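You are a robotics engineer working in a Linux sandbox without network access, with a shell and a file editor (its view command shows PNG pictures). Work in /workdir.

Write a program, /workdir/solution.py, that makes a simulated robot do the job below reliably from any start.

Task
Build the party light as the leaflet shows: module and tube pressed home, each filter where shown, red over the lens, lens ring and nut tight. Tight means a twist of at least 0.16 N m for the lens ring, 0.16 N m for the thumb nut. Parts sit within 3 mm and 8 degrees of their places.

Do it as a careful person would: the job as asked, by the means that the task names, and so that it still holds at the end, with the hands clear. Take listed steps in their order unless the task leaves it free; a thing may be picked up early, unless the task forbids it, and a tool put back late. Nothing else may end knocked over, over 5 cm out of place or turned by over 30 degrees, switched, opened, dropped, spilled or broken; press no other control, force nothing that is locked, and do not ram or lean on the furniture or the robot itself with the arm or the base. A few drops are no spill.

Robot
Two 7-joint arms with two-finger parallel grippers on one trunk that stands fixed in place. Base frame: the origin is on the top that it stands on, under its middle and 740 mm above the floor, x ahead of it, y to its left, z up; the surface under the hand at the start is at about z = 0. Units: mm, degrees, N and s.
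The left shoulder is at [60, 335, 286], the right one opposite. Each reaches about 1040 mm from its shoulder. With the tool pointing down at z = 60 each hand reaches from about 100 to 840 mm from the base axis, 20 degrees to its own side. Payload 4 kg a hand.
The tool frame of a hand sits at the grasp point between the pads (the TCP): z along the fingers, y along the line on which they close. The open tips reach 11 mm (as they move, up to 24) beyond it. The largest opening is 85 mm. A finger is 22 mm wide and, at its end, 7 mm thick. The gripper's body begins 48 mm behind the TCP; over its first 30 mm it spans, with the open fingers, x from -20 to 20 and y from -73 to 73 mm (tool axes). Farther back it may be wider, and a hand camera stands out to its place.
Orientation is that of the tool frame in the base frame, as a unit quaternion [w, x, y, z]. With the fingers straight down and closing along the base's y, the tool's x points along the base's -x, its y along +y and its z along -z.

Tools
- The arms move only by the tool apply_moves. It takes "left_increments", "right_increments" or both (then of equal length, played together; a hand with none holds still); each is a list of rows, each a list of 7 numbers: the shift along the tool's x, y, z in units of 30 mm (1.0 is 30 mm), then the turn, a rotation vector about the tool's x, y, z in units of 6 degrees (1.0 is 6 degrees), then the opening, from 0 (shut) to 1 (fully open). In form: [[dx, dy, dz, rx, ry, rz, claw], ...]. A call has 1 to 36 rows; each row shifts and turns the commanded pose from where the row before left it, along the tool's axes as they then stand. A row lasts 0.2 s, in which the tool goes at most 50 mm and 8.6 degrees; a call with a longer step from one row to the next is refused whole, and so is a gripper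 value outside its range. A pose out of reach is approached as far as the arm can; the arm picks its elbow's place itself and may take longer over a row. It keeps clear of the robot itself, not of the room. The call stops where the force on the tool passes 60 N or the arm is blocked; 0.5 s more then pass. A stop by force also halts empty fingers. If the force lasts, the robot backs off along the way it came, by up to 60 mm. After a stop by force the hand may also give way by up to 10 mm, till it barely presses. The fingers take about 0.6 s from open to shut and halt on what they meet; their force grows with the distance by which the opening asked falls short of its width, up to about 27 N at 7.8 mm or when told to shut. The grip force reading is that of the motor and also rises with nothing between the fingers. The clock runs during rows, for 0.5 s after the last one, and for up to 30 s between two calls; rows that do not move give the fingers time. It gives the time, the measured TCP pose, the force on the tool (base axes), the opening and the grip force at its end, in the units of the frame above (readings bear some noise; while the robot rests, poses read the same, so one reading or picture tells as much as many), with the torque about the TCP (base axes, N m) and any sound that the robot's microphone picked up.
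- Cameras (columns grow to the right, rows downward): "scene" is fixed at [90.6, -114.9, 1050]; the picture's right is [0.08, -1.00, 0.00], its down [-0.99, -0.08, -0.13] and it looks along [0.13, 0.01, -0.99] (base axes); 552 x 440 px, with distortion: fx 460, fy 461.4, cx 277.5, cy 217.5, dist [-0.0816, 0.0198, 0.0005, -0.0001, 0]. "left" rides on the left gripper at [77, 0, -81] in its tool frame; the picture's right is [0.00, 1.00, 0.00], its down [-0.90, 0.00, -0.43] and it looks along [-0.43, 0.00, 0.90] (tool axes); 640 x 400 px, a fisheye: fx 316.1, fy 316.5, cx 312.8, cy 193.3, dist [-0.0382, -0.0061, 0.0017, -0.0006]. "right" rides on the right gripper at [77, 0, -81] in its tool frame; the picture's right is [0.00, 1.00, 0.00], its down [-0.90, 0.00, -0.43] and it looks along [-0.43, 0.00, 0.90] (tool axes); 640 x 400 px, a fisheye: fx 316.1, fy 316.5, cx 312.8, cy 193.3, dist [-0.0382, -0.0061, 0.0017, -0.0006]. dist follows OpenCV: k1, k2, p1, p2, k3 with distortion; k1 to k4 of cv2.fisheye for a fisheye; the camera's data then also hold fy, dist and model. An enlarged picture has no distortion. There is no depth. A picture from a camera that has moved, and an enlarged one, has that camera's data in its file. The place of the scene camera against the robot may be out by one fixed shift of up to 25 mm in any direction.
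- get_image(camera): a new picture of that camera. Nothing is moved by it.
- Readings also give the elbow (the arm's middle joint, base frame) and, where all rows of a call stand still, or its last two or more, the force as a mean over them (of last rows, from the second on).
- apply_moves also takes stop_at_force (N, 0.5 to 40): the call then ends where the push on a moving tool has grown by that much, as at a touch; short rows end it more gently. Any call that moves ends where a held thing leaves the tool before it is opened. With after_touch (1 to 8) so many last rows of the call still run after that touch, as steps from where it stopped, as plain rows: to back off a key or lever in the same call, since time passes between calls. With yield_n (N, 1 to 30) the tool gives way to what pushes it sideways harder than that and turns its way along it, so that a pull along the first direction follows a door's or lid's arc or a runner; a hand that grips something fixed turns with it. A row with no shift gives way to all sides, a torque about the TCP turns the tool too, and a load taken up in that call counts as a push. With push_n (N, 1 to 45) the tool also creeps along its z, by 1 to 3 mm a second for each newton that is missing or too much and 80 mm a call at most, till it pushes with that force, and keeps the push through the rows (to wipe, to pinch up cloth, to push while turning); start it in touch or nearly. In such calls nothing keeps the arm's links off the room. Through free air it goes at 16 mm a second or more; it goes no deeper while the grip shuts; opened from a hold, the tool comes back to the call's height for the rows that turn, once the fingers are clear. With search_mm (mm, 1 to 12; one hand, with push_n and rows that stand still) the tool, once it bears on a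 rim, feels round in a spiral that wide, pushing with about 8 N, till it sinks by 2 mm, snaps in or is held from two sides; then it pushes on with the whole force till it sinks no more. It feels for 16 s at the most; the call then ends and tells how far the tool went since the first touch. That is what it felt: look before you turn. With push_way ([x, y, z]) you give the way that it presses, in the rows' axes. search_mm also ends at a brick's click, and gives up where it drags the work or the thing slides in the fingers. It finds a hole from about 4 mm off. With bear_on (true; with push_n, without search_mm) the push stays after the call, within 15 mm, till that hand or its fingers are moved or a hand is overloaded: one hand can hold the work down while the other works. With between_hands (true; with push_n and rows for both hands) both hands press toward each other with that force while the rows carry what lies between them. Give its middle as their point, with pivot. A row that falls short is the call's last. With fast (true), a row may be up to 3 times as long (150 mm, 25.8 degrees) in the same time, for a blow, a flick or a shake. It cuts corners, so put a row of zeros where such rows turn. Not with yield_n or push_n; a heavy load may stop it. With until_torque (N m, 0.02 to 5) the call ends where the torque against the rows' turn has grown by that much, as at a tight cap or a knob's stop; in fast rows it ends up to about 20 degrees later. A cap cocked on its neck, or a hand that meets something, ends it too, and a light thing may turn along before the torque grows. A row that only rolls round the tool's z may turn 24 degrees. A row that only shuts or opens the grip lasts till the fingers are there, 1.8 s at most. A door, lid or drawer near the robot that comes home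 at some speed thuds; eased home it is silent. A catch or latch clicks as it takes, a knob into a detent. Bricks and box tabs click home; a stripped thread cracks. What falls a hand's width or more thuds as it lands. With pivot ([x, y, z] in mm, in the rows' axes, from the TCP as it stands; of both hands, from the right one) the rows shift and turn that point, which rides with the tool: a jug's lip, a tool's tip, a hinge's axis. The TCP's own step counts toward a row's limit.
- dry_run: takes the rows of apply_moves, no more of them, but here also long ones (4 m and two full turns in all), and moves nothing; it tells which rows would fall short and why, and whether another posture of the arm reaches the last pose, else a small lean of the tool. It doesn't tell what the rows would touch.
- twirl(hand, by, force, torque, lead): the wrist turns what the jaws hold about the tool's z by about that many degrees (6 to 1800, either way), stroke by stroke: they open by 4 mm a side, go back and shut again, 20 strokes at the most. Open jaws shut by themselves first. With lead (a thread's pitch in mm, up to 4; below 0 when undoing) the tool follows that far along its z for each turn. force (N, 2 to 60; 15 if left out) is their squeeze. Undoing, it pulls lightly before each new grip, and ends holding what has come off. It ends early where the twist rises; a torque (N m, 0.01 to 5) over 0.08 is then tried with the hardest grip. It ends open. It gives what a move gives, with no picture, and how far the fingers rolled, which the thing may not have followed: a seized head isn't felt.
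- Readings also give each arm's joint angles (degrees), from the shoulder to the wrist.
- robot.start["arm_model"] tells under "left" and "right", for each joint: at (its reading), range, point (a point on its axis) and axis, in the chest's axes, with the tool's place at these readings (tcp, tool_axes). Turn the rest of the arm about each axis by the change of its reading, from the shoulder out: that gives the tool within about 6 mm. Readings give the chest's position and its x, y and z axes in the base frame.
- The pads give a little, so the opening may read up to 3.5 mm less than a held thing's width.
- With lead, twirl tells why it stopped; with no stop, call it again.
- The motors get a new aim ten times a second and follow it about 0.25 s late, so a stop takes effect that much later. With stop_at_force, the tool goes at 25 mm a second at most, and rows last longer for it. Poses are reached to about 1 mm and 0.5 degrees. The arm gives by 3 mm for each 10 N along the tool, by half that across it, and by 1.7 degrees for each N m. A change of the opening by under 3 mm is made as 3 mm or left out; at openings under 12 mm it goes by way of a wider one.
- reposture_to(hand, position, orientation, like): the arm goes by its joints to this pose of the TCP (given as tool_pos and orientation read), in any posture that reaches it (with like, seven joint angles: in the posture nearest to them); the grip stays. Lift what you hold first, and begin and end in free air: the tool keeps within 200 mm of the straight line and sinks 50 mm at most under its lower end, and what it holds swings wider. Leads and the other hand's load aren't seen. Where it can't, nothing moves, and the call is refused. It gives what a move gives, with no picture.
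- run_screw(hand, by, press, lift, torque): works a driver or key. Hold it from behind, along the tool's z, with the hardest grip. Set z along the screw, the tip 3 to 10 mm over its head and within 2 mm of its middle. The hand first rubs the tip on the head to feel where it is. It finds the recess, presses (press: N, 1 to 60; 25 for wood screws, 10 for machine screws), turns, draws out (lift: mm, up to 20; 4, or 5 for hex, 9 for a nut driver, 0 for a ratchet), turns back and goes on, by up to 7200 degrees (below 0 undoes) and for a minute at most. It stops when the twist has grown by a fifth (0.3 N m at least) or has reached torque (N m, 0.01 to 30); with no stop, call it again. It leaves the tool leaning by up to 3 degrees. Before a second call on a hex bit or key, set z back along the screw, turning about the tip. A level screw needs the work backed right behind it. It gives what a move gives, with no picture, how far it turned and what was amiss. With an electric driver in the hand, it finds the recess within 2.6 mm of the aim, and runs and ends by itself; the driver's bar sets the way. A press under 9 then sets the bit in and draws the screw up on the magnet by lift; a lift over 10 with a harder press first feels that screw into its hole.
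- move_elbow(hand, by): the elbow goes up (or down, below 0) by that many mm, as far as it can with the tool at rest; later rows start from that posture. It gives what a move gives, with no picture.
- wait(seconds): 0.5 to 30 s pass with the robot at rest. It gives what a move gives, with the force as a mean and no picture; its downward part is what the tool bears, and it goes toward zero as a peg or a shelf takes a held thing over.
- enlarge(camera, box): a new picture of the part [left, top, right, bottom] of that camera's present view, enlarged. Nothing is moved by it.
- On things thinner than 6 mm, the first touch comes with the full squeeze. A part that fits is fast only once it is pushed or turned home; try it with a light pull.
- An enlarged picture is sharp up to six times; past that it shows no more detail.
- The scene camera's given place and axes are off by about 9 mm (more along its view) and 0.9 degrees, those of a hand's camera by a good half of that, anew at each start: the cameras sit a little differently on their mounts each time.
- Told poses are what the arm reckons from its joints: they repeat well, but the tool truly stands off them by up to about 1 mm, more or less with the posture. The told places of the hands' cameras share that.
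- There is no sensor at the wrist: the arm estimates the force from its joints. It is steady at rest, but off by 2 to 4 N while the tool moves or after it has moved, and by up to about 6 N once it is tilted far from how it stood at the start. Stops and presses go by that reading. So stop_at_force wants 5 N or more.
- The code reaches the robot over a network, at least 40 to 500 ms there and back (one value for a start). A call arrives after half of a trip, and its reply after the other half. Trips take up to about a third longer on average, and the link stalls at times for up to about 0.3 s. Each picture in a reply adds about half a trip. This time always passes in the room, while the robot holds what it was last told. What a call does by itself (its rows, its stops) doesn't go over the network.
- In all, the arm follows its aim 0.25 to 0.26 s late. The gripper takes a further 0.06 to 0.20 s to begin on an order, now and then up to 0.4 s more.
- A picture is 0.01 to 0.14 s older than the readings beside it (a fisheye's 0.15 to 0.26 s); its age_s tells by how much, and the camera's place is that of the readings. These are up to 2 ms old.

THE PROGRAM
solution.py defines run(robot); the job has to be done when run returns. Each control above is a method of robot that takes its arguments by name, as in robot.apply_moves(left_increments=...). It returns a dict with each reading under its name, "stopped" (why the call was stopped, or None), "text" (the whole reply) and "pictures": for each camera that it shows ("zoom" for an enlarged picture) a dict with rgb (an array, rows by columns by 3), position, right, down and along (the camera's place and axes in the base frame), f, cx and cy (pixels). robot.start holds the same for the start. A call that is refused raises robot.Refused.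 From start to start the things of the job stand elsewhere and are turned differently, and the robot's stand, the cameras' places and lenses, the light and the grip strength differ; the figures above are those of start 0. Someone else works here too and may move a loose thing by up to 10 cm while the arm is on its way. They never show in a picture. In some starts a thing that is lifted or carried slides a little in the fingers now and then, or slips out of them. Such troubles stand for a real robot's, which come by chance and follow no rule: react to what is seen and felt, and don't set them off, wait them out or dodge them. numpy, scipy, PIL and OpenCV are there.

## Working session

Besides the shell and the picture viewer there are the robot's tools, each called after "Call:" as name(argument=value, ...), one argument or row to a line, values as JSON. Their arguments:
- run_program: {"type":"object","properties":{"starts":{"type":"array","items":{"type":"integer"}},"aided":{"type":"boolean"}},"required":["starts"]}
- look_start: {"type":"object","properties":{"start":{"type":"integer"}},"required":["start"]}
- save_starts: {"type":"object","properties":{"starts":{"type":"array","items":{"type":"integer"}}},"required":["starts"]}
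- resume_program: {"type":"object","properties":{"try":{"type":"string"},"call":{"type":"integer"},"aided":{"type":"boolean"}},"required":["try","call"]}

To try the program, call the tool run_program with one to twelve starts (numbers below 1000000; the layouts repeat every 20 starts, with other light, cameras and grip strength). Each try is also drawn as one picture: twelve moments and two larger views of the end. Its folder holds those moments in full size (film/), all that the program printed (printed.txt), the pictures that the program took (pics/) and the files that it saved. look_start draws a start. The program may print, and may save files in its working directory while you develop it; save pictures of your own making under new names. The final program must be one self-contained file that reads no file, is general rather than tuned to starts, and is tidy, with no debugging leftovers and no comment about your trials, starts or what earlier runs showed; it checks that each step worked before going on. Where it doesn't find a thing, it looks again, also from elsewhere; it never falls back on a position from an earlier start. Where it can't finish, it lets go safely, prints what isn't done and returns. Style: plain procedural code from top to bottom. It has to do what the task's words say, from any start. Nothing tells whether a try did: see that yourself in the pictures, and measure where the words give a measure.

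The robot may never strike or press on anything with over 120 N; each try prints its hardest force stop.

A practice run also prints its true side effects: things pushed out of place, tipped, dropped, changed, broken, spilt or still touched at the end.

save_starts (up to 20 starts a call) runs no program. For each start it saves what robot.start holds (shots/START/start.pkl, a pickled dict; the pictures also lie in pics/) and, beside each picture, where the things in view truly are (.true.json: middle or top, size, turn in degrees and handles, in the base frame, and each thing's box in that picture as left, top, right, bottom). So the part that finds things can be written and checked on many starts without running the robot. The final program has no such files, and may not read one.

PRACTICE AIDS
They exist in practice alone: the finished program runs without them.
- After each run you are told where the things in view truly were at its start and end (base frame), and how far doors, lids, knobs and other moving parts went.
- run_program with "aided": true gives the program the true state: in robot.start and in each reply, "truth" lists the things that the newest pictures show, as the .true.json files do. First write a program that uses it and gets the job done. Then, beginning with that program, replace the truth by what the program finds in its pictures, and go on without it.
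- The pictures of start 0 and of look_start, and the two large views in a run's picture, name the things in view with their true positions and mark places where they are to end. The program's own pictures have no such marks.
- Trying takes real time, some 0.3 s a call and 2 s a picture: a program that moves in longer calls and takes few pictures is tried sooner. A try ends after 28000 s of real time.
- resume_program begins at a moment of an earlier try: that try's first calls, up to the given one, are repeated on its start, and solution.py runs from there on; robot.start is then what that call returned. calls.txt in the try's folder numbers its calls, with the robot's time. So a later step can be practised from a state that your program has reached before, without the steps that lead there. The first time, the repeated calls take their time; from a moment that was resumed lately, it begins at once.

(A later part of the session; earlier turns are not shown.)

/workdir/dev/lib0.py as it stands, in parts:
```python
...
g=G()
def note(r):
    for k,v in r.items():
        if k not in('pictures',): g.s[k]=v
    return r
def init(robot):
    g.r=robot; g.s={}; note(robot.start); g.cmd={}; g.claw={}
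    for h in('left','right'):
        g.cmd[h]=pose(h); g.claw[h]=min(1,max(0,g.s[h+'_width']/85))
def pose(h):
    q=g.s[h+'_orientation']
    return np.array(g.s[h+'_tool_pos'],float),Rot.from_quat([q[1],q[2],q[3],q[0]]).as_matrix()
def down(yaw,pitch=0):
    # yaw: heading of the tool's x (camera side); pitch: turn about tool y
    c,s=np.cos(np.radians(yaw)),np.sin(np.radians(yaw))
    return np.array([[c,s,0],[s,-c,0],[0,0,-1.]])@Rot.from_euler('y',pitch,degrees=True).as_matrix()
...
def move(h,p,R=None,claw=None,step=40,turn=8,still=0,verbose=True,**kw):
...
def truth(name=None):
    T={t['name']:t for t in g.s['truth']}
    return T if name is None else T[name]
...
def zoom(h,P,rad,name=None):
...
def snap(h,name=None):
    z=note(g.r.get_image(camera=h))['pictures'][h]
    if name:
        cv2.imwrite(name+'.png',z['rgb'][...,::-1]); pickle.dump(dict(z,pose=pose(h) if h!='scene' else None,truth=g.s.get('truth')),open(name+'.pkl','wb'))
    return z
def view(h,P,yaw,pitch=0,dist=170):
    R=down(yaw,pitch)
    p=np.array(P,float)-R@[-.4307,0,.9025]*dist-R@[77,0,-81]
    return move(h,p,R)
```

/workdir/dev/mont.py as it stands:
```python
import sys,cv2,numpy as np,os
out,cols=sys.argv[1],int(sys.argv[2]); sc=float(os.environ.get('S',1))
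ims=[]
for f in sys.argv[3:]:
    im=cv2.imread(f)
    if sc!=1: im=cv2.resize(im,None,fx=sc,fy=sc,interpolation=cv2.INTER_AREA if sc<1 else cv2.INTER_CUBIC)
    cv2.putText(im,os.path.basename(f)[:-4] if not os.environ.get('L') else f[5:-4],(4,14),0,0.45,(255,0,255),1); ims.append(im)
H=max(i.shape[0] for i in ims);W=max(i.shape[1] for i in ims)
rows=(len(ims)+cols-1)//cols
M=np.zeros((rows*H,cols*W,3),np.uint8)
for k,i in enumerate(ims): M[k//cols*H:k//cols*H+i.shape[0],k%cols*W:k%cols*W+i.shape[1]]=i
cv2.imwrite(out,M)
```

View /workdir/pics/a.png

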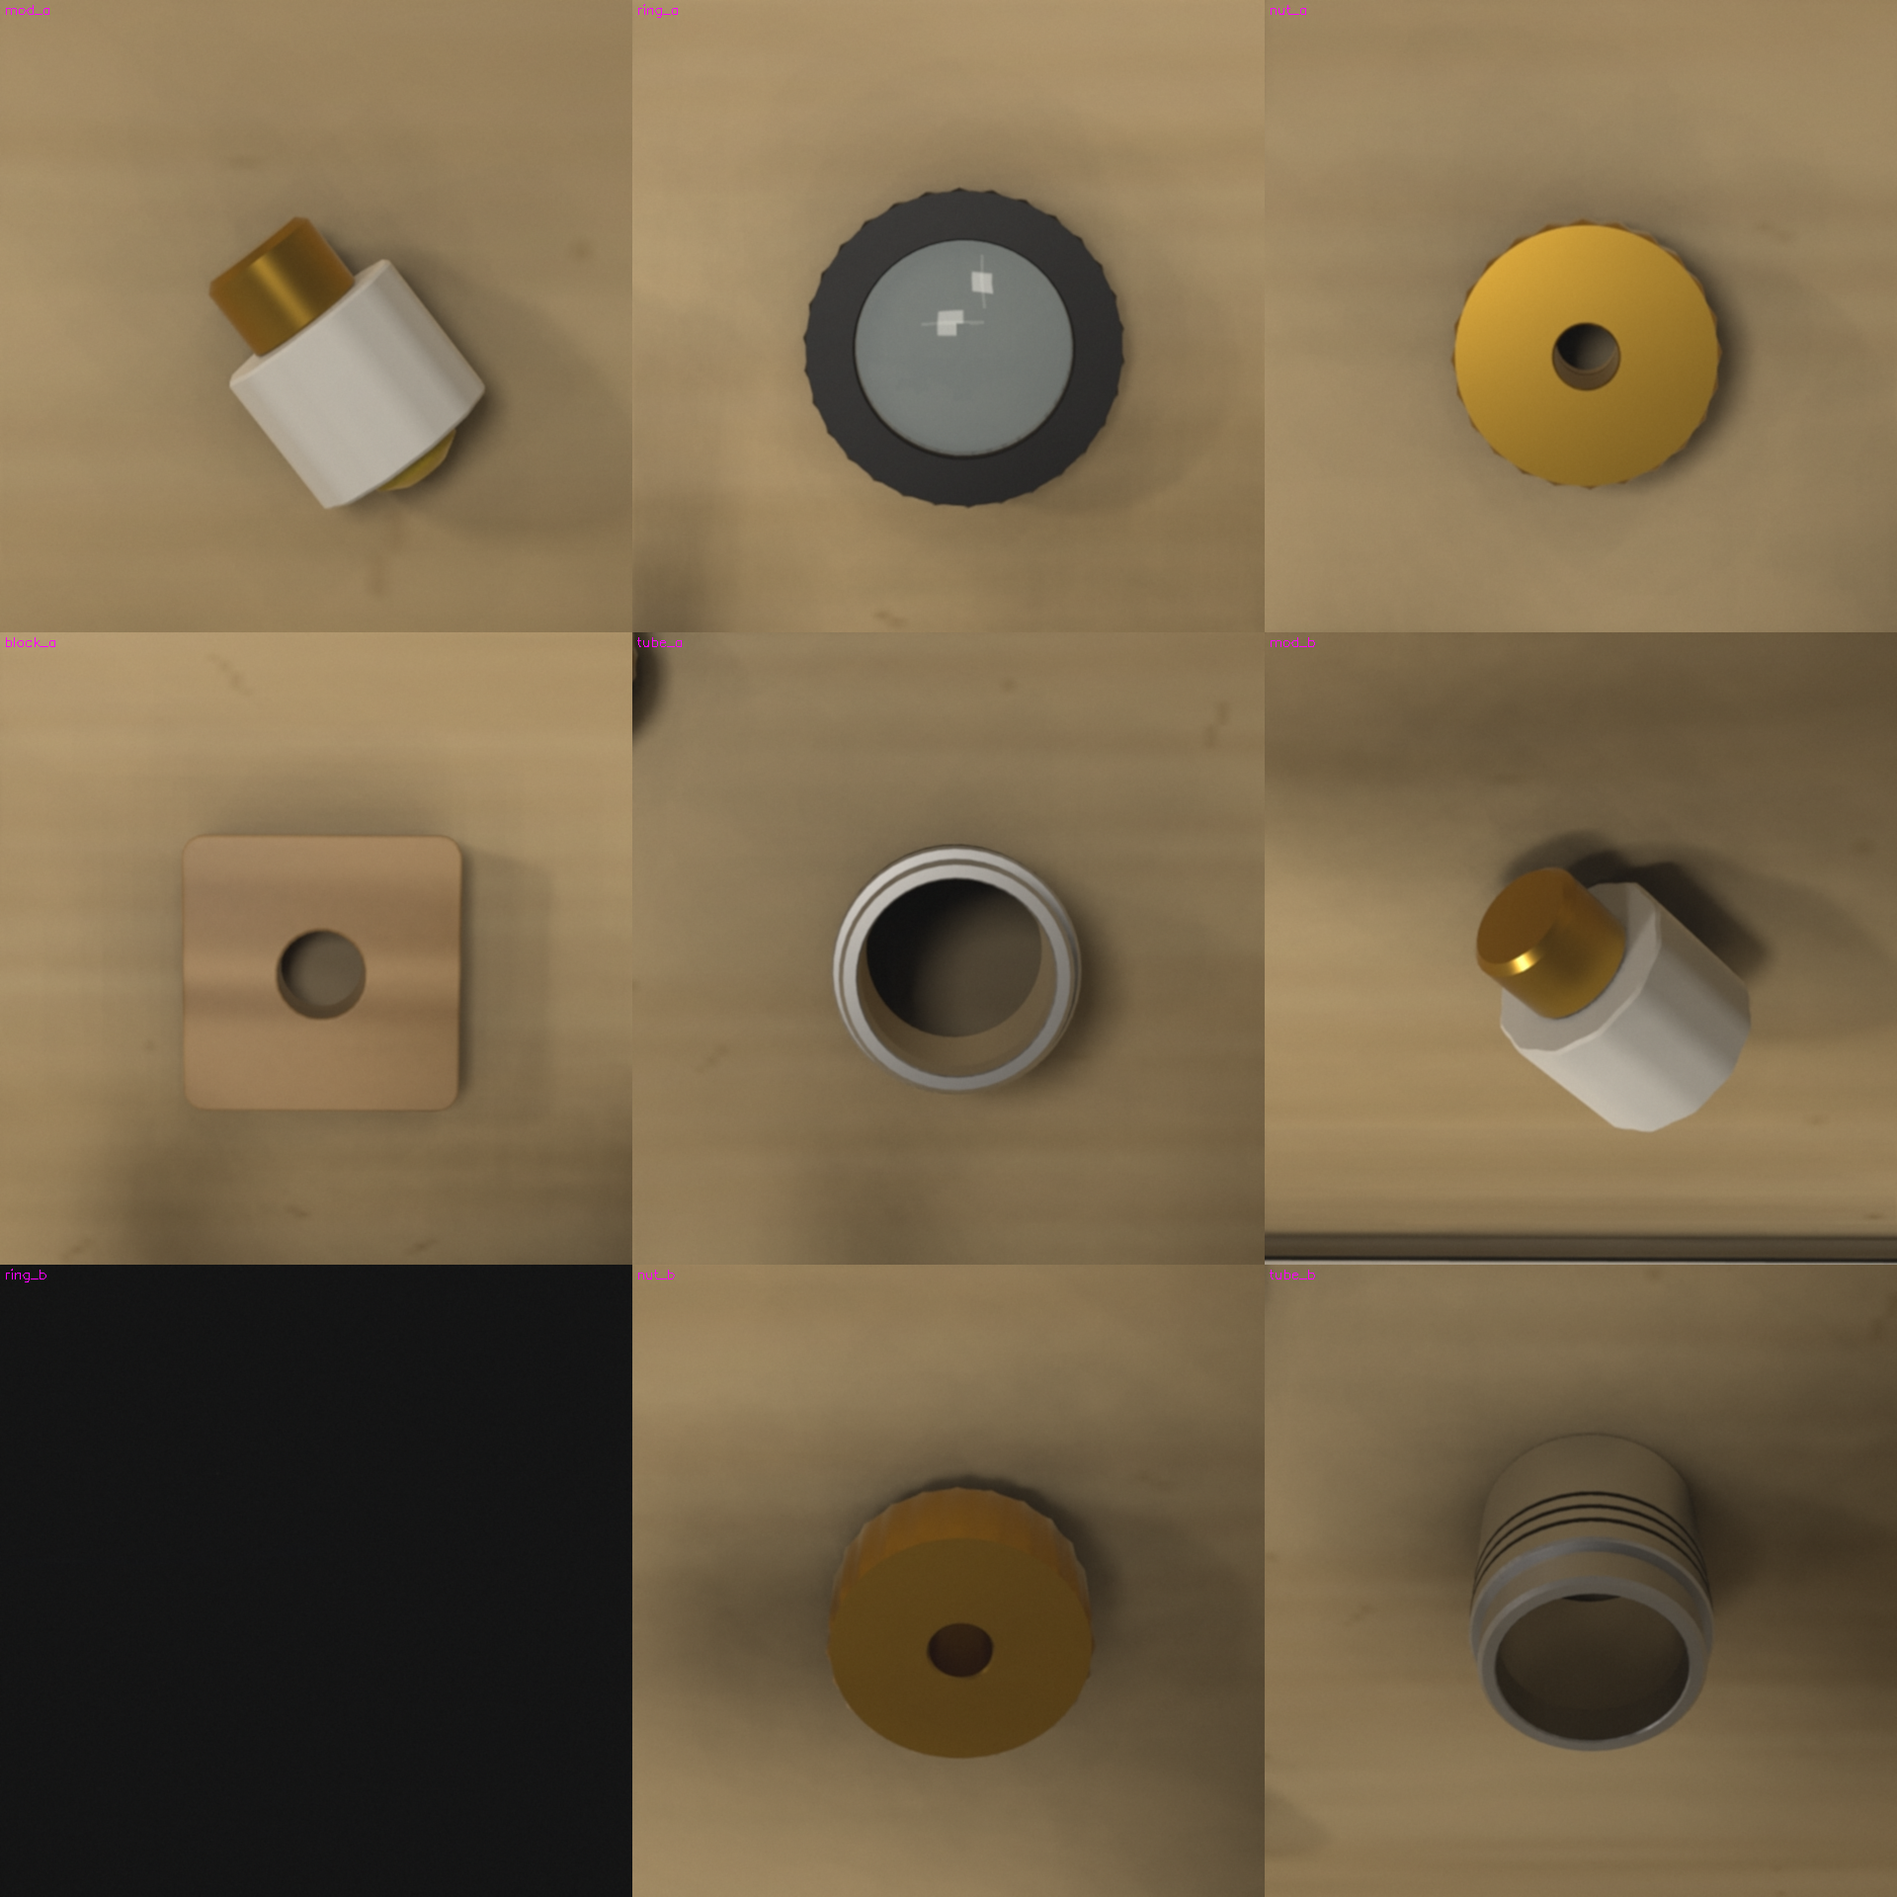

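```bash
cd /workdir; cat > dev/e1.py <<'EOF'
def run(robot):
    init(robot)
    T=truth()
    h='right'
    move('left',[300,350,300])
    H=np.array(T['party light housing']['centre']);
    move(h,[300,-200,260],down(180))
    view(h,[H[0],H[1],60],180,24,260); zoom(h,np.array([H[0],H[1],40]),100,'hous_a')
    move(h,[300,-250,260],down(-90))
    view(h,[H[0],H[1],85],-90,-45,230); zoom(h,np.array([H[0],H[1],85]),62,'hous_b')
    print(robot.dry_run(right_increments=[[0,0,0,0,-5,0,1]])['text'])
    move(h,[300,-250,260],down(-90))
    P=np.array(T['filter wheel']['centre'])
    view(h,P,-90,24,220); zoom(h,P,78,'wheel_a');zoom(h,P,22,'wheel_c')
    view(h,P,-90,-30,220); zoom(h,P,50,'wheel_b')
    move(h,[300,-250,260],down(-90))
    P=np.array(T['green filter']['centre'])
    move(h,[P[0],P[1],260],down(-90))
    view(h,P,-90,-35,200); zoom(h,P,22,'filt_b')
    snap(h,'full')
EOF
cat dev/lib0.py dev/e1.py > solution.py
```

```text
(no output)
```

Call:
run_program(
  starts=[2],
  aided=true,
)

```text
start 2: the program ran to its end; ended at 27 s after 19 calls; force stops 0; side effects: light base is still touched; picture: runs/004_start2/film.png
truly, at the start (base frame, mm): party light housing middle [343.0, 38.0, 66.0], turned -17.0 degrees; filter wheel middle [419.0, -200.0, 12.0], turned 178.0 degrees; red filter middle [474.0, -89.0, 9.0], turned -119.0 degrees; green filter middle [364.0, 233.0, 9.0], turned -106.0 degrees; blue filter middle [150.0, -318.0, 9.0], turned -30.0 degrees; yellow filter middle [159.0, -139.0, 9.0], turned 6.0 degrees; led module middle [399.0, 298.0, 12.0], turned -87.0 degrees; lens tube middle [286.0, -92.0, 21.0], turned -71.0 degrees; lens ring middle [204.0, 88.0, 8.0], turned 78.0 degrees; thumb nut middle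 [210.0, -41.0, 8.0], turned -14.0 degrees; leaflet middle [609.0, 20.0, 133.0], turned -90.0 degrees; lamp holder block middle [245.0, 170.0, 8.0], turned -90.0 degrees
truly, at the end (base frame, mm): party light housing middle [343.0, 38.0, 66.0], turned -17.0 degrees; filter wheel middle [419.0, -200.0, 12.0], turned 178.0 degrees; red filter middle [474.0, -89.0, 9.0], turned -119.0 degrees; green filter middle [364.0, 233.0, 9.0], turned -106.0 degrees; blue filter middle [150.0, -318.0, 9.0], turned -30.0 degrees; yellow filter middle [159.0, -139.0, 9.0], turned 6.0 degrees; led module middle [399.0, 298.0, 12.0], turned -87.0 degrees; lens tube middle [286.0, -92.0, 21.0], turned -71.0 degrees; lens ring middle [204.0, 88.0, 8.0], turned 78.0 degrees; thumb nut middle [210.0, -41.0, 8.0], turned -14.0 degrees; lamp holder block middle [245.0, 170.0, 8.0], turned -90.0 degrees; leaflet middle [609.0, 20.0, 133.0], turned -90.0 degrees
move left [300. 350. 300.] err [-0.6  0.1  0.1] [ 0.23 -0.34  0.  ] F [1.8, -0.2, -1.3] M [-0.03, 0.05, -0.03] w 85.1 0.0 stop None [] t 2.4 1.0
move right [ 300. -200.  260.] err [-0.3  0.  -0.2] [-0.11 -0.11 -0.  ] F [0.8, 0.0, -0.4] M [0.01, 0.23, 0.03] w 85.1 0.1 stop None [] t 3.8 0.6
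move right [373.54  38.   214.59] err [ 1.36 -0.6   0.51] [0.29 0.13 0.3 ] F [-0.1, -0.7, 0.7] M [-0.01, -0.18, -0.09] w 85.1 0.0 stop None [] t 6.6 1.1
move right [ 300. -250.  260.] err [-0.4  0.5 -2.4] [ 0.16  0.   -0.16] F [0.8, 0.1, 0.9] M [0.02, 0.07, 0.11] w 85.1 0.0 stop None [] t 10.8 1.7
move right [343.  -67.1 158.9] err [0.2 0.  0.7] [-0.09 -0.08  0.21] F [0.5, -0.2, 0.0] M [0.01, 0.04, 0.01] w 85.1 0.1 stop None [] t 13.4 1.0
right hand would fall short: row 1 (row 1: joint 2, 7 at its end (1 is at the shoulder); short by 2.0 mm and 16.0 degrees; another posture of the arm reaches the last pose)
move right [ 300. -250.  260.] err [-0.2 -0.4 -0.2] [ 0.24 -0.41  0.16] F [1.2, -1.0, 0.8] M [0.17, 0.15, 0.06] w 85.1 0.0 stop None [] t 15.6 0.7
move right [ 419.   -168.41  126.61] err [-0.5   0.81 -1.61] [ 0.16  0.4  -0.38] F [0.6, -0.9, 1.3] M [0.0, -0.04, 0.05] w 85.1 0.0 stop None [] t 17.4 0.7
move right [ 419.   -274.15  104.92] err [-1.5  51.05  9.98] [ 0.08 26.19 -0.02] F [1.4, 0.0, 1.4] M [0.02, 0.19, 0.04] w 85.1 0.1 stop None [] t 19.4 0.7
move right [ 300. -250.  260.] err [-0.3  1.1 -0.4] [ 0.08 -0.24  0.16] F [1.0, -0.1, -0.4] M [0.05, 0.21, -0.02] w 85.1 0.0 stop None [] t 21.3 0.7
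move right [364. 233. 260.] err [ -6.7 -48.5  -2. ] [-0.32  0.16  0.08] F [1.0, -1.6, 0.0] M [0.13, 0.02, 0.01] w 85.1 0.1 stop None [] t 24.9 1.4
move right [364.   168.44  85.26] err [ 1.5   2.96 10.84] [ 0.31  2.74 -0.35] F [3.3, 8.4, 17.0] M [-2.52, 0.31, 0.27] w 85.1 0.1 stop None [] t 26.6 0.9
```

```bash
cd /workdir; cat runs/004*/printed.txt; S=0.8 python3 dev/mont.py pics/a.png 3 runs/004*/{hous_?,wheel_?,filt_b}.png
```

```text
move left [300. 350. 300.] err [-0.6  0.1  0.1] [ 0.23 -0.34  0.  ] F [1.8, -0.2, -1.3] M [-0.03, 0.05, -0.03] w 85.1 0.0 stop None [] t 2.4 1.0
move right [ 300. -200.  260.] err [-0.3  0.  -0.2] [-0.11 -0.11 -0.  ] F [0.8, 0.0, -0.4] M [0.01, 0.23, 0.03] w 85.1 0.1 stop None [] t 3.8 0.6
move right [373.54  38.   214.59] err [ 1.36 -0.6   0.51] [0.29 0.13 0.3 ] F [-0.1, -0.7, 0.7] M [-0.01, -0.18, -0.09] w 85.1 0.0 stop None [] t 6.6 1.1
move right [ 300. -250.  260.] err [-0.4  0.5 -2.4] [ 0.16  0.   -0.16] F [0.8, 0.1, 0.9] M [0.02, 0.07, 0.11] w 85.1 0.0 stop None [] t 10.8 1.7
move right [343.  -67.1 158.9] err [0.2 0.  0.7] [-0.09 -0.08  0.21] F [0.5, -0.2, 0.0] M [0.01, 0.04, 0.01] w 85.1 0.1 stop None [] t 13.4 1.0
right hand would fall short: row 1 (row 1: joint 2, 7 at its end (1 is at the shoulder); short by 2.0 mm and 16.0 degrees; another posture of the arm reaches the last pose)
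move right [ 300. -250.  260.] err [-0.2 -0.4 -0.2] [ 0.24 -0.41  0.16] F [1.2, -1.0, 0.8] M [0.17, 0.15, 0.06] w 85.1 0.0 stop None [] t 15.6 0.7
move right [ 419.   -168.41  126.61] err [-0.5   0.81 -1.61] [ 0.16  0.4  -0.38] F [0.6, -0.9, 1.3] M [0.0, -0.04, 0.05] w 85.1 0.0 stop None [] t 17.4 0.7
move right [ 419.   -274.15  104.92] err [-1.5  51.05  9.98] [ 0.08 26.19 -0.02] F [1.4, 0.0, 1.4] M [0.02, 0.19, 0.04] w 85.1 0.1 stop None [] t 19.4 0.7
move right [ 300. -250.  260.] err [-0.3  1.1 -0.4] [ 0.08 -0.24  0.16] F [1.0, -0.1, -0.4] M [0.05, 0.21, -0.02] w 85.1 0.0 stop None [] t 21.3 0.7
move right [364. 233. 260.] err [ -6.7 -48.5  -2. ] [-0.32  0.16  0.08] F [1.0, -1.6, 0.0] M [0.13, 0.02, 0.01] w 85.1 0.1 stop None [] t 24.9 1.4
move right [364.   168.44  85.26] err [ 1.5   2.96 10.84] [ 0.31  2.74 -0.35] F [3.3, 8.4, 17.0] M [-2.52, 0.31, 0.27] w 85.1 0.1 stop None [] t 26.6 0.9
```

View /workdir/pics/a.png

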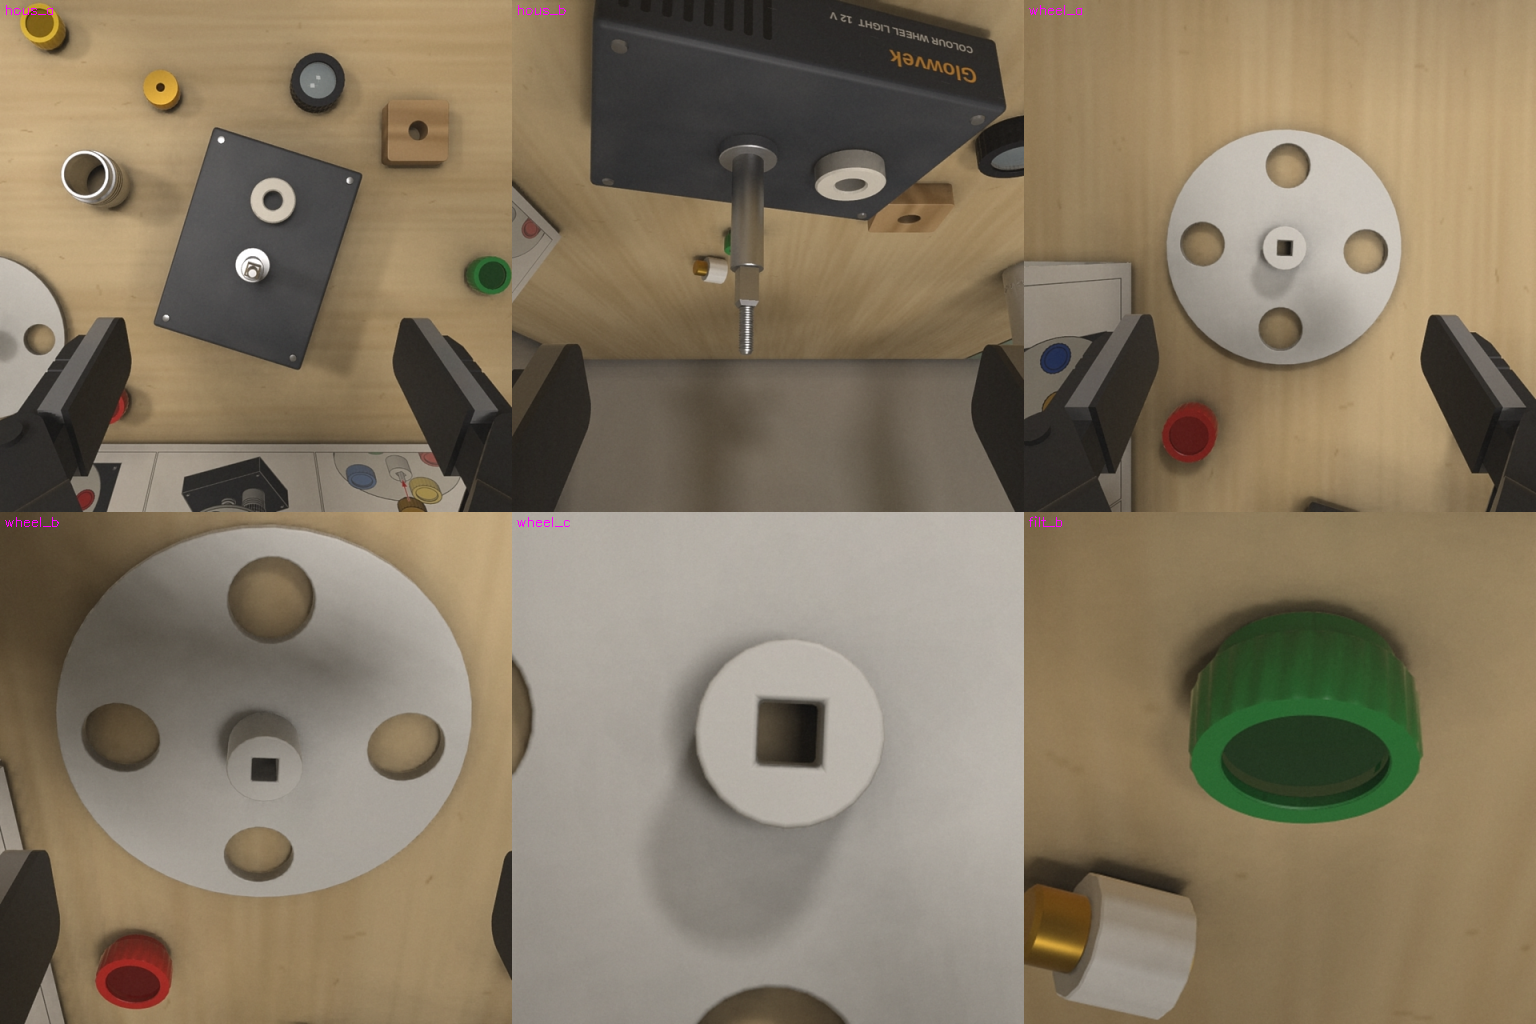

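```bash
cd /workdir; python3 -c "
import pickle,glob,numpy as np
np.set_printoptions(precision=4,suppress=True,linewidth=200)
for f in sorted(glob.glob('runs/004*/*.pkl')):
    z=pickle.load(open(f,'rb'))
    p,R=z['pose']
    print(f,z['rgb'].shape,R.T@(z['position']-p),R.T@z['along'],R.T@z['right'],z['f'],z['cx'],z['cy'],z.get('fy'),z['age_s'])
"; cat runs/004*/calls.txt | head -30; ls runs/004*/pics; S=1.5 python3 dev/mont.py pics/a.png 2 runs/004*/hous_b.png runs/004*/full.png
```

```text
runs/004_start2/filt_b.pkl (640, 640, 3) [ 77.4968  -1.1871 -81.0651] [-0.4231  0.002   0.9062] [-0.0007  1.     -0.0025] 1838.9 300.5 375.3 None 0.217
runs/004_start2/full.pkl (400, 640, 3) [ 77.5808  -1.0869 -81.1191] [-0.4216  0.0029  0.9068] [ 0.0001  1.     -0.0031] 316.1 312.8 193.3 316.5 0.236
runs/004_start2/hous_a.pkl (640, 640, 3) [ 75.499   -0.3987 -81.2366] [-0.4311 -0.0008  0.9023] [-0.0011  1.      0.0005] 459.9 315.8 323.4 None 0.216
runs/004_start2/hous_b.pkl (640, 640, 3) [ 77.7386  -1.0631 -81.3535] [-0.4291 -0.0015  0.9032] [-0.0011  1.      0.0011] 670.0 319.2 323.1 None 0.224
runs/004_start2/wheel_a.pkl (640, 640, 3) [ 77.3335  -1.0208 -80.6582] [-0.431  -0.0013  0.9023] [-0.0008  1.      0.001 ] 460.6 320.4 319.4 None 0.228
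runs/004_start2/wheel_b.pkl (640, 640, 3) [ 76.7657  -1.6114 -81.375 ] [-0.4279  0.0018  0.9038] [-0.001   1.     -0.0025] 760.3 325.3 301.5 None 0.234
runs/004_start2/wheel_c.pkl (640, 640, 3) [ 77.5157  -1.0194 -80.5756] [-0.432  -0.0021  0.9019] [-0.0011  1.      0.0017] 1975.9 322.0 318.5 None 0.247
1 2.4 s apply_moves
2 3.8 s apply_moves
3 6.6 s apply_moves
4 6.7 s enlarge
5 10.8 s apply_moves
6 13.4 s apply_moves
7 13.5 s enlarge
8 13.8 s dry_run
9 15.6 s apply_moves
10 17.4 s apply_moves
11 17.5 s enlarge
12 17.7 s enlarge
13 19.4 s apply_moves
14 19.6 s enlarge
15 21.3 s apply_moves
16 24.9 s apply_moves
17 26.6 s apply_moves
18 26.7 s enlarge
19 26.9 s get_image
000_left.json
000_left.png
000_right.json
000_right.png
000_scene.json
000_scene.png
005_zoom.json
005_zoom.png
009_zoom.json
009_zoom.png
013_zoom.json
013_zoom.png
014_zoom.json
014_zoom.png
017_zoom.json
017_zoom.png
022_zoom.json
022_zoom.png
023_right.json
023_right.png
```

View /workdir/pics/a.png

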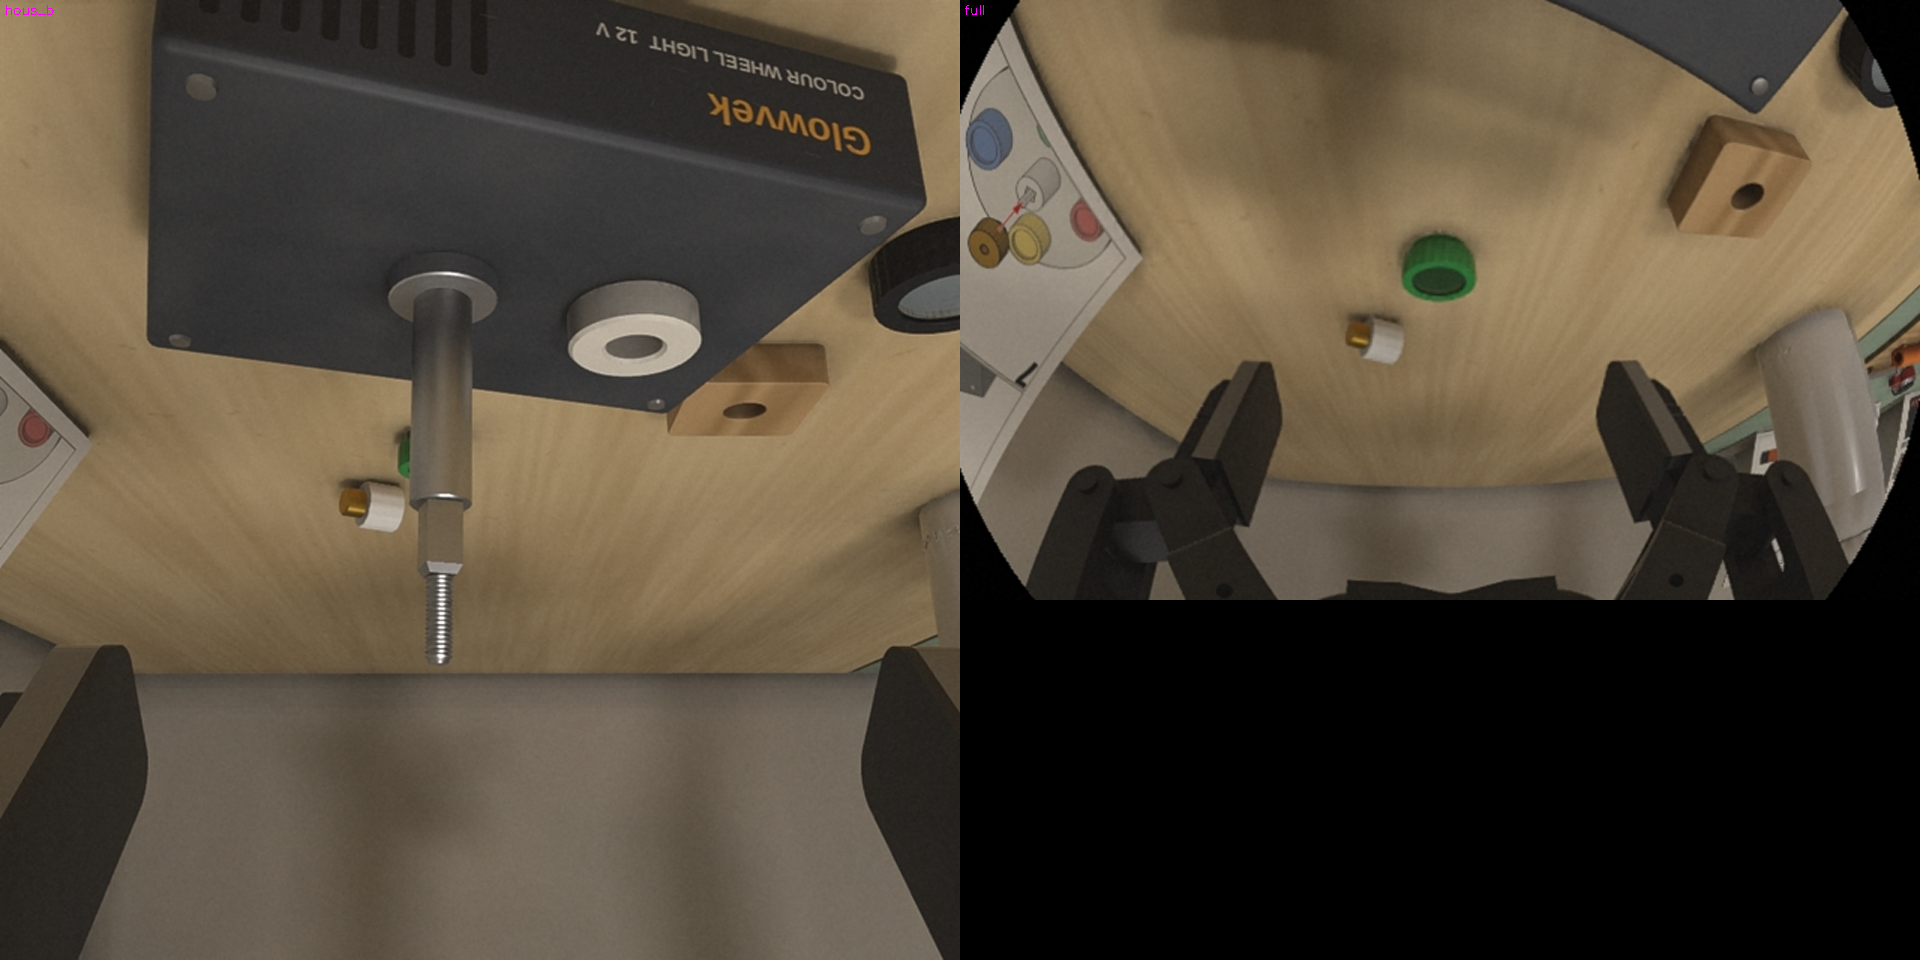

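```bash
cd /workdir; cat > dev/e1.py <<'EOF'
def rep(h,tag,pic=False):
    p,R=pose(h)
    s=f"{tag} p {p} rv {np.degrees(Rot.from_matrix(R@down(180).T).as_rotvec())} F {g.s[h+'_wrist_force']} M {g.s[h+'_moment']} t {g.s['time']}"
    if pic:
        r=g.r.enlarge(camera=h,box=[300,180,340,220]); z=r['pictures']['zoom']
        s+=f" cam {R.T@(z['position']-p)} {(R.T@z['along'])*57.3} {(R.T@z['right'])*57.3} pos {z['position']} {list(r.keys())}"
    print(s)
def run(robot):
    init(robot)
    h='right'
    rep(h,'start',True)
    p0,R0=pose(h)
    def am(rows,**kw): return note(robot.apply_moves(right_increments=rows,**kw))
    for k in range(3):
        am([[1,0,0,0,0,0,1]]*3); rep(h,'x+')
        note(robot.wait(seconds=0.5)); rep(h,' w',True)
        note(robot.wait(seconds=1)); rep(h,' w',k==0)
        am([[-1,0,0,0,0,0,1]]*3); rep(h,'x-')
        am([[0,0,0,0,0,0,1]]*3); rep(h,' 0')
    for k in range(6):
        am([[0,0.01,0,0,0,0,1]]); rep(h,'y.3')
    for k in range(4):
        am([[0,0,0,0,0,0,1]]); rep(h,'zero')
    for k in range(4):
        am([[0,0,0,0,0,-1,1]]*7+[[0]*6+[1]]*3); rep(h,'roll',True)
    for c in (0.8,0.6,0.4,0.2,0):
        r=am([[0,0,0,0,0,0,c]]); print(c,r['right_width'],r['right_gripper_force'],r['time'])
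    print(r['text'])
EOF
cat dev/lib0.py dev/e1.py > solution.py
```

```text
(no output)
```

Call:
run_program(
  starts=[2],
)

```text
start 2: the program ran to its end; ended at 42 s after 43 calls; force stops 0; side effects: none; picture: runs/005_start2/film.png
truly, at the start (base frame, mm): party light housing middle [343.0, 38.0, 66.0], turned -17.0 degrees; filter wheel middle [419.0, -200.0, 12.0], turned 178.0 degrees; red filter middle [474.0, -89.0, 9.0], turned -119.0 degrees; green filter middle [364.0, 233.0, 9.0], turned -106.0 degrees; blue filter middle [150.0, -318.0, 9.0], turned -30.0 degrees; yellow filter middle [159.0, -139.0, 9.0], turned 6.0 degrees; led module middle [399.0, 298.0, 12.0], turned -87.0 degrees; lens tube middle [286.0, -92.0, 21.0], turned -71.0 degrees; lens ring middle [204.0, 88.0, 8.0], turned 78.0 degrees; thumb nut middle [210.0, -41.0, 8.0], turned -14.0 degrees; leaflet middle [609.0, 20.0, 133.0], turned -90.0 degrees; lamp holder block middle [245.0, 170.0, 8.0], turned -90.0 degrees
truly, at the end (base frame, mm): party light housing middle [343.0, 38.0, 66.0], turned -17.0 degrees; filter wheel middle [419.0, -200.0, 12.0], turned 178.0 degrees; red filter middle [474.0, -89.0, 9.0], turned -119.0 degrees; green filter middle [364.0, 233.0, 9.0], turned -106.0 degrees; blue filter middle [150.0, -318.0, 9.0], turned -30.0 degrees; yellow filter middle [159.0, -139.0, 9.0], turned 6.0 degrees; led module middle [399.0, 298.0, 12.0], turned -87.0 degrees; lens tube middle [286.0, -92.0, 21.0], turned -71.0 degrees; lens ring middle [204.0, 88.0, 8.0], turned 78.0 degrees; thumb nut middle [210.0, -41.0, 8.0], turned -14.0 degrees; leaflet middle [609.0, 20.0, 133.0], turned -90.0 degrees; lamp holder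 block middle [245.0, 170.0, 8.0], turned -90.0 degrees
] t 24.8
y.3 p [ 360.  -109.1  354.9] rv [0. 0. 0.] F [0.6, -0.9, 1.0] M [0.02, -0.04, 0.03] t 25.6
zero p [ 360.  -109.1  354.9] rv [0. 0. 0.] F [0.6, -0.9, 1.0] M [0.01, -0.05, 0.04] t 26.4
zero p [ 360.  -109.1  354.9] rv [0. 0. 0.] F [0.7, -0.9, 1.1] M [0.03, -0.04, 0.03] t 27.3
zero p [ 360.  -109.1  354.9] rv [0. 0. 0.] F [0.6, -0.9, 1.0] M [0.04, -0.04, 0.04] t 28.1
zero p [ 360.  -109.1  354.9] rv [0. 0. 0.] F [0.6, -0.9, 1.0] M [0.04, -0.04, 0.03] t 28.9
roll p [ 359.5 -108.7  354.9] rv [ 0.12  0.12 41.94] F [0.2, 0.4, 1.2] M [-0.1, -0.13, 0.12] t 31.7 cam [ 76.51  -0.9  -80.81] [-24.61  -0.1   51.75] [-0.02 57.3   0.1 ] pos [ 303.4 -160.6  435.8] ['stopped', 'text', '7.55 times; it has an f, cx and cy of its own', 'pictures']
roll p [ 359.9 -108.7  354.9] rv [ 0.13 -0.13 84.16] F [0.2, -0.7, 0.8] M [0.02, -0.03, 0.06] t 34.6 cam [ 77.17  -0.97 -80.62] [-24.6    0.02  51.75] [-0.04 57.3  -0.03] pos [ 353.  -185.8  435.3] ['stopped', 'text', '7.55 times; it has an f, cx and cy of its own', 'pictures']
roll p [ 358.3 -108.8  353.3] rv [ 0.26 -0.26 95.84] F [1.2, -0.3, 0.9] M [-0.02, 0.1, 0.1] t 36.0 cam [ 77.04  -0.95 -80.84] [-24.55   0.02  51.78] [-0.12 57.3  -0.08] pos [ 367.1 -185.8  433.7] ['stopped', 'text', '7.55 times; it has an f, cx and cy of its own', 'pictures']
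roll p [ 357.2 -107.9  353.2] rv [ 0.26 -0.26 95.84] F [1.3, -0.6, 0.9] M [0.06, 0.11, 0.13] t 37.0 cam [ 77.56  -1.09 -81.04] [-24.58  -0.02  51.76] [-0.16 57.29 -0.05] pos [ 366.2 -185.4  433.8] ['stopped', 'text', '7.55 times; it has an f, cx and cy of its own', 'pictures']
0.8 68.0 0.0 38.2
0.6 51.2 0.2 39.3
0.4 33.9 0.0 40.3
0.2 17.1 0.0 41.3
0 0.0 32.3 42.4
time: 42.4
left_tool_pos: [508.0, 290.7, 304.5]
left_orientation: [0.0, 0.0, 1.0, 0.0]
left_wrist_force: [-0.1, 0.0, 0.3]
left_mean force: [-0.07, 0.02, 0.3]
left_moment: [-0.01, 0.02, 0.02]
left_width: 85.1
left_gripper_force: 0.1
left_joint angles: [-31.4, 31.4, -61.2, 81.2, 27.3, 83.3, 150.7]
left_elbow: [238.0, 449.0, 648.0]
right_tool_pos: [357.2, -107.9, 353.2]
right_orientation: [-0.002, 0.742, -0.67, -0.002]
right_wrist_force: [1.3, -0.6, 0.8]
right_mean force: [1.26, -0.59, 0.8]
right_moment: [0.06, 0.1, 0.14]
right_width: 0.0
right_gripper_force: 32.3
right_joint angles: [-5.8, 58.1, -121.5, 88.0, 54.7, 117.2, 175.5]
right_elbow: [411.0, -380.8, 512.8]
right joints allow a turn about the tool's z of: [360.0, 0.0]
chest position: [-0.0, 0.0, 285.8]
chest axes: [[1.0, 0.0, 0.0], [0.0, 1.0, 0.0], [0.0, 0.0, 1.0]]
```

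```bash
cd /workdir; head -c 4500 runs/005*/printed.txt
```

```text
start p [ 359.6 -110.6  354.7] rv [0. 0. 0.] F [0.0, 0.0, 0.0] M [0.0, 0.0, 0.0] t 0.0 cam [ 75.8   0.  -80.9] [-24.6   -0.08  51.75] [-0.1  57.3   0.05] pos [ 283.8 -110.6  435.6] ['stopped', 'text', '7.55 times; it has an f, cx and cy of its own', 'pictures']
x+ p [ 269.3 -111.   354.3] rv [-0.   -0.11  0.  ] F [1.1, -1.4, 0.5] M [0.26, 0.21, 0.02] t 1.6
 w p [ 269.8 -110.9  354.2] rv [0. 0. 0.] F [1.1, -1.4, 0.5] M [0.25, 0.21, 0.03] t 2.7 cam [ 76.   -0.2 -80.8] [-24.61  -0.11  51.75] [-0.09 57.3   0.08] pos [ 193.8 -111.1  435. ] ['stopped', 'text', '7.55 times; it has an f, cx and cy of its own', 'pictures']
 w p [ 269.8 -110.9  354.3] rv [0. 0. 0.] F [1.1, -1.4, 0.5] M [0.26, 0.21, 0.03] t 4.5 cam [ 76.   -0.2 -80.8] [-24.62  -0.1   51.75] [-0.09 57.3   0.07] pos [ 193.8 -111.1  435.1] ['stopped', 'text', '7.55 times; it has an f, cx and cy of its own', 'pictures']
x- p [ 360.  -110.6  354.7] rv [0.   0.34 0.  ] F [-0.4, -0.3, 0.4] M [-0.15, -0.14, 0.07] t 6.0
 0 p [ 359.5 -110.7  355. ] rv [0. 0. 0.] F [-0.3, -0.2, 0.6] M [-0.19, -0.12, 0.04] t 7.2
x+ p [ 268.8 -110.7  354.5] rv [-0.   -0.11  0.  ] F [-0.2, -1.2, 1.2] M [0.21, -0.01, 0.05] t 8.4
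 w p [ 269.7 -110.9  354.6] rv [0. 0. 0.] F [0.2, -1.1, 0.9] M [0.17, 0.0, 0.01] t 9.5 cam [ 75.9  -0.2 -81. ] [-24.6   -0.11  51.75] [-0.11 57.3   0.07] pos [ 193.8 -111.1  435.6] ['stopped', 'text', '7.55 times; it has an f, cx and cy of its own', 'pictures']
 w p [ 269.6 -110.9  354.6] rv [0. 0. 0.] F [0.2, -1.2, 0.8] M [0.18, 0.0, 0.0] t 11.4
x- p [ 359.6 -110.8  354.7] rv [0.   0.34 0.  ] F [-0.4, -0.6, 0.6] M [-0.07, -0.09, -0.03] t 12.6
 0 p [ 359.4 -110.9  354.4] rv [0. 0. 0.] F [-0.4, -0.4, 0.7] M [-0.13, -0.07, 0.0] t 13.8
x+ p [ 269.6 -110.6  354.5] rv [-0.   -0.11  0.  ] F [1.1, -0.6, 0.1] M [0.15, 0.13, 0.07] t 15.2
 w p [ 269.7 -110.6  354.4] rv [0. 0. 0.] F [1.1, -0.6, 0.1] M [0.16, 0.11, 0.08] t 16.3 cam [ 75.8  -0.3 -80.9] [-24.61  -0.11  51.75] [-0.1  57.3   0.07] pos [ 193.9 -110.9  435.3] ['stopped', 'text', '7.55 times; it has an f, cx and cy of its own', 'pictures']
 w p [ 269.7 -110.6  354.5] rv [0. 0. 0.] F [1.1, -0.6, 0.1] M [0.13, 0.12, 0.06] t 18.1
x- p [ 359.8 -111.   354.5] rv [0.   0.23 0.  ] F [0.9, -0.5, 1.2] M [-0.05, 0.12, -0.04] t 19.4
 0 p [ 359.4 -111.1  354.8] rv [0. 0. 0.] F [0.6, -0.6, 1.3] M [-0.05, 0.13, 0.02] t 20.6
y.3 p [ 359.4 -111.1  354.7] rv [0. 0. 0.] F [0.7, -0.5, 1.3] M [-0.06, 0.14, 0.03] t 21.4
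y.3 p [ 359.2 -109.9  354.6] rv [0. 0. 0.] F [0.9, -0.9, 1.0] M [0.03, 0.01, 0.0] t 22.3
y.3 p [ 359.2 -109.9  354.7] rv [0. 0. 0.] F [1.0, -0.9, 1.0] M [0.03, 0.0, 0.01] t 23.1
y.3 p [ 360.  -109.1  354.9] rv [0. 0. 0.] F [0.6, -0.9, 1.1] M [0.02, -0.04, 0.03] t 24.0
y.3 p [ 360.  -109.1  354.9] rv [0. 0. 0.] F [0.6, -0.9, 1.0] M [0.02, -0.05, 0.04] t 24.8
y.3 p [ 360.  -109.1  354.9] rv [0. 0. 0.] F [0.6, -0.9, 1.0] M [0.02, -0.04, 0.03] t 25.6
zero p [ 360.  -109.1  354.9] rv [0. 0. 0.] F [0.6, -0.9, 1.0] M [0.01, -0.05, 0.04] t 26.4
zero p [ 360.  -109.1  354.9] rv [0. 0. 0.] F [0.7, -0.9, 1.1] M [0.03, -0.04, 0.03] t 27.3
zero p [ 360.  -109.1  354.9] rv [0. 0. 0.] F [0.6, -0.9, 1.0] M [0.04, -0.04, 0.04] t 28.1
zero p [ 360.  -109.1  354.9] rv [0. 0. 0.] F [0.6, -0.9, 1.0] M [0.04, -0.04, 0.03] t 28.9
roll p [ 359.5 -108.7  354.9] rv [ 0.12  0.12 41.94] F [0.2, 0.4, 1.2] M [-0.1, -0.13, 0.12] t 31.7 cam [ 76.51  -0.9  -80.81] [-24.61  -0.1   51.75] [-0.02 57.3   0.1 ] pos [ 303.4 -160.6  435.8] ['stopped', 'text', '7.55 times; it has an f, cx and cy of its own', 'pictures']
roll p [ 359.9 -108.7  354.9] rv [ 0.13 -0.13 84.16] F [0.2, -0.7, 0.8] M [0.02, -0.03, 0.06] t 34.6 cam [ 77.17  -0.97 -80.62] [-24.6    0.02  51.75] [-0.04 57.3  -0.03] pos [ 353.  -185.8  435.3] ['stopped', 'text', '7.55 times; it has an f, cx and cy of its own', 'pictures']
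roll p [ 358.3 -108.8  353.3] rv [ 0.26 -0.26 95.84] F [1.2, -0.3, 0.9] M [-0.02, 0.1, 0.1] t 36.0 cam [ 77.04  -0.95 -80.84] [-24.55   0.02  51.78] [-0.12 57.3  -0.08] pos [ 367.1 -185.8  433.7] ['stopped', 'text', '7.55 times; it has an f, cx and cy of its own', 'pictures']
roll p [ 357.2 -107.9  353.2] rv [ 0.26 -0.26 95.84] F [1.3, -0.6, 0.9] M [0.06, 0.11, 0.13] t 37.0 cam [ 77.56  -1.09 -81.04] [-24.58  -0.02  51.76] [-0.16 57.29 -0.05] pos [ 366.2 -185.4  433.8] ['stopped', 'text', '7.55 times; it has an f, cx and cy of its own', 'pictures']
0.8 68.0 0.0 38.2
0.6 51.2 0.2 39.3
0.4 33.9 0.0 40.3
0.2 17.1 0.0 41.3
0 0.0 32.3 42.4
time: 42.4
left_tool_pos: [508.0, 290.7, 
```

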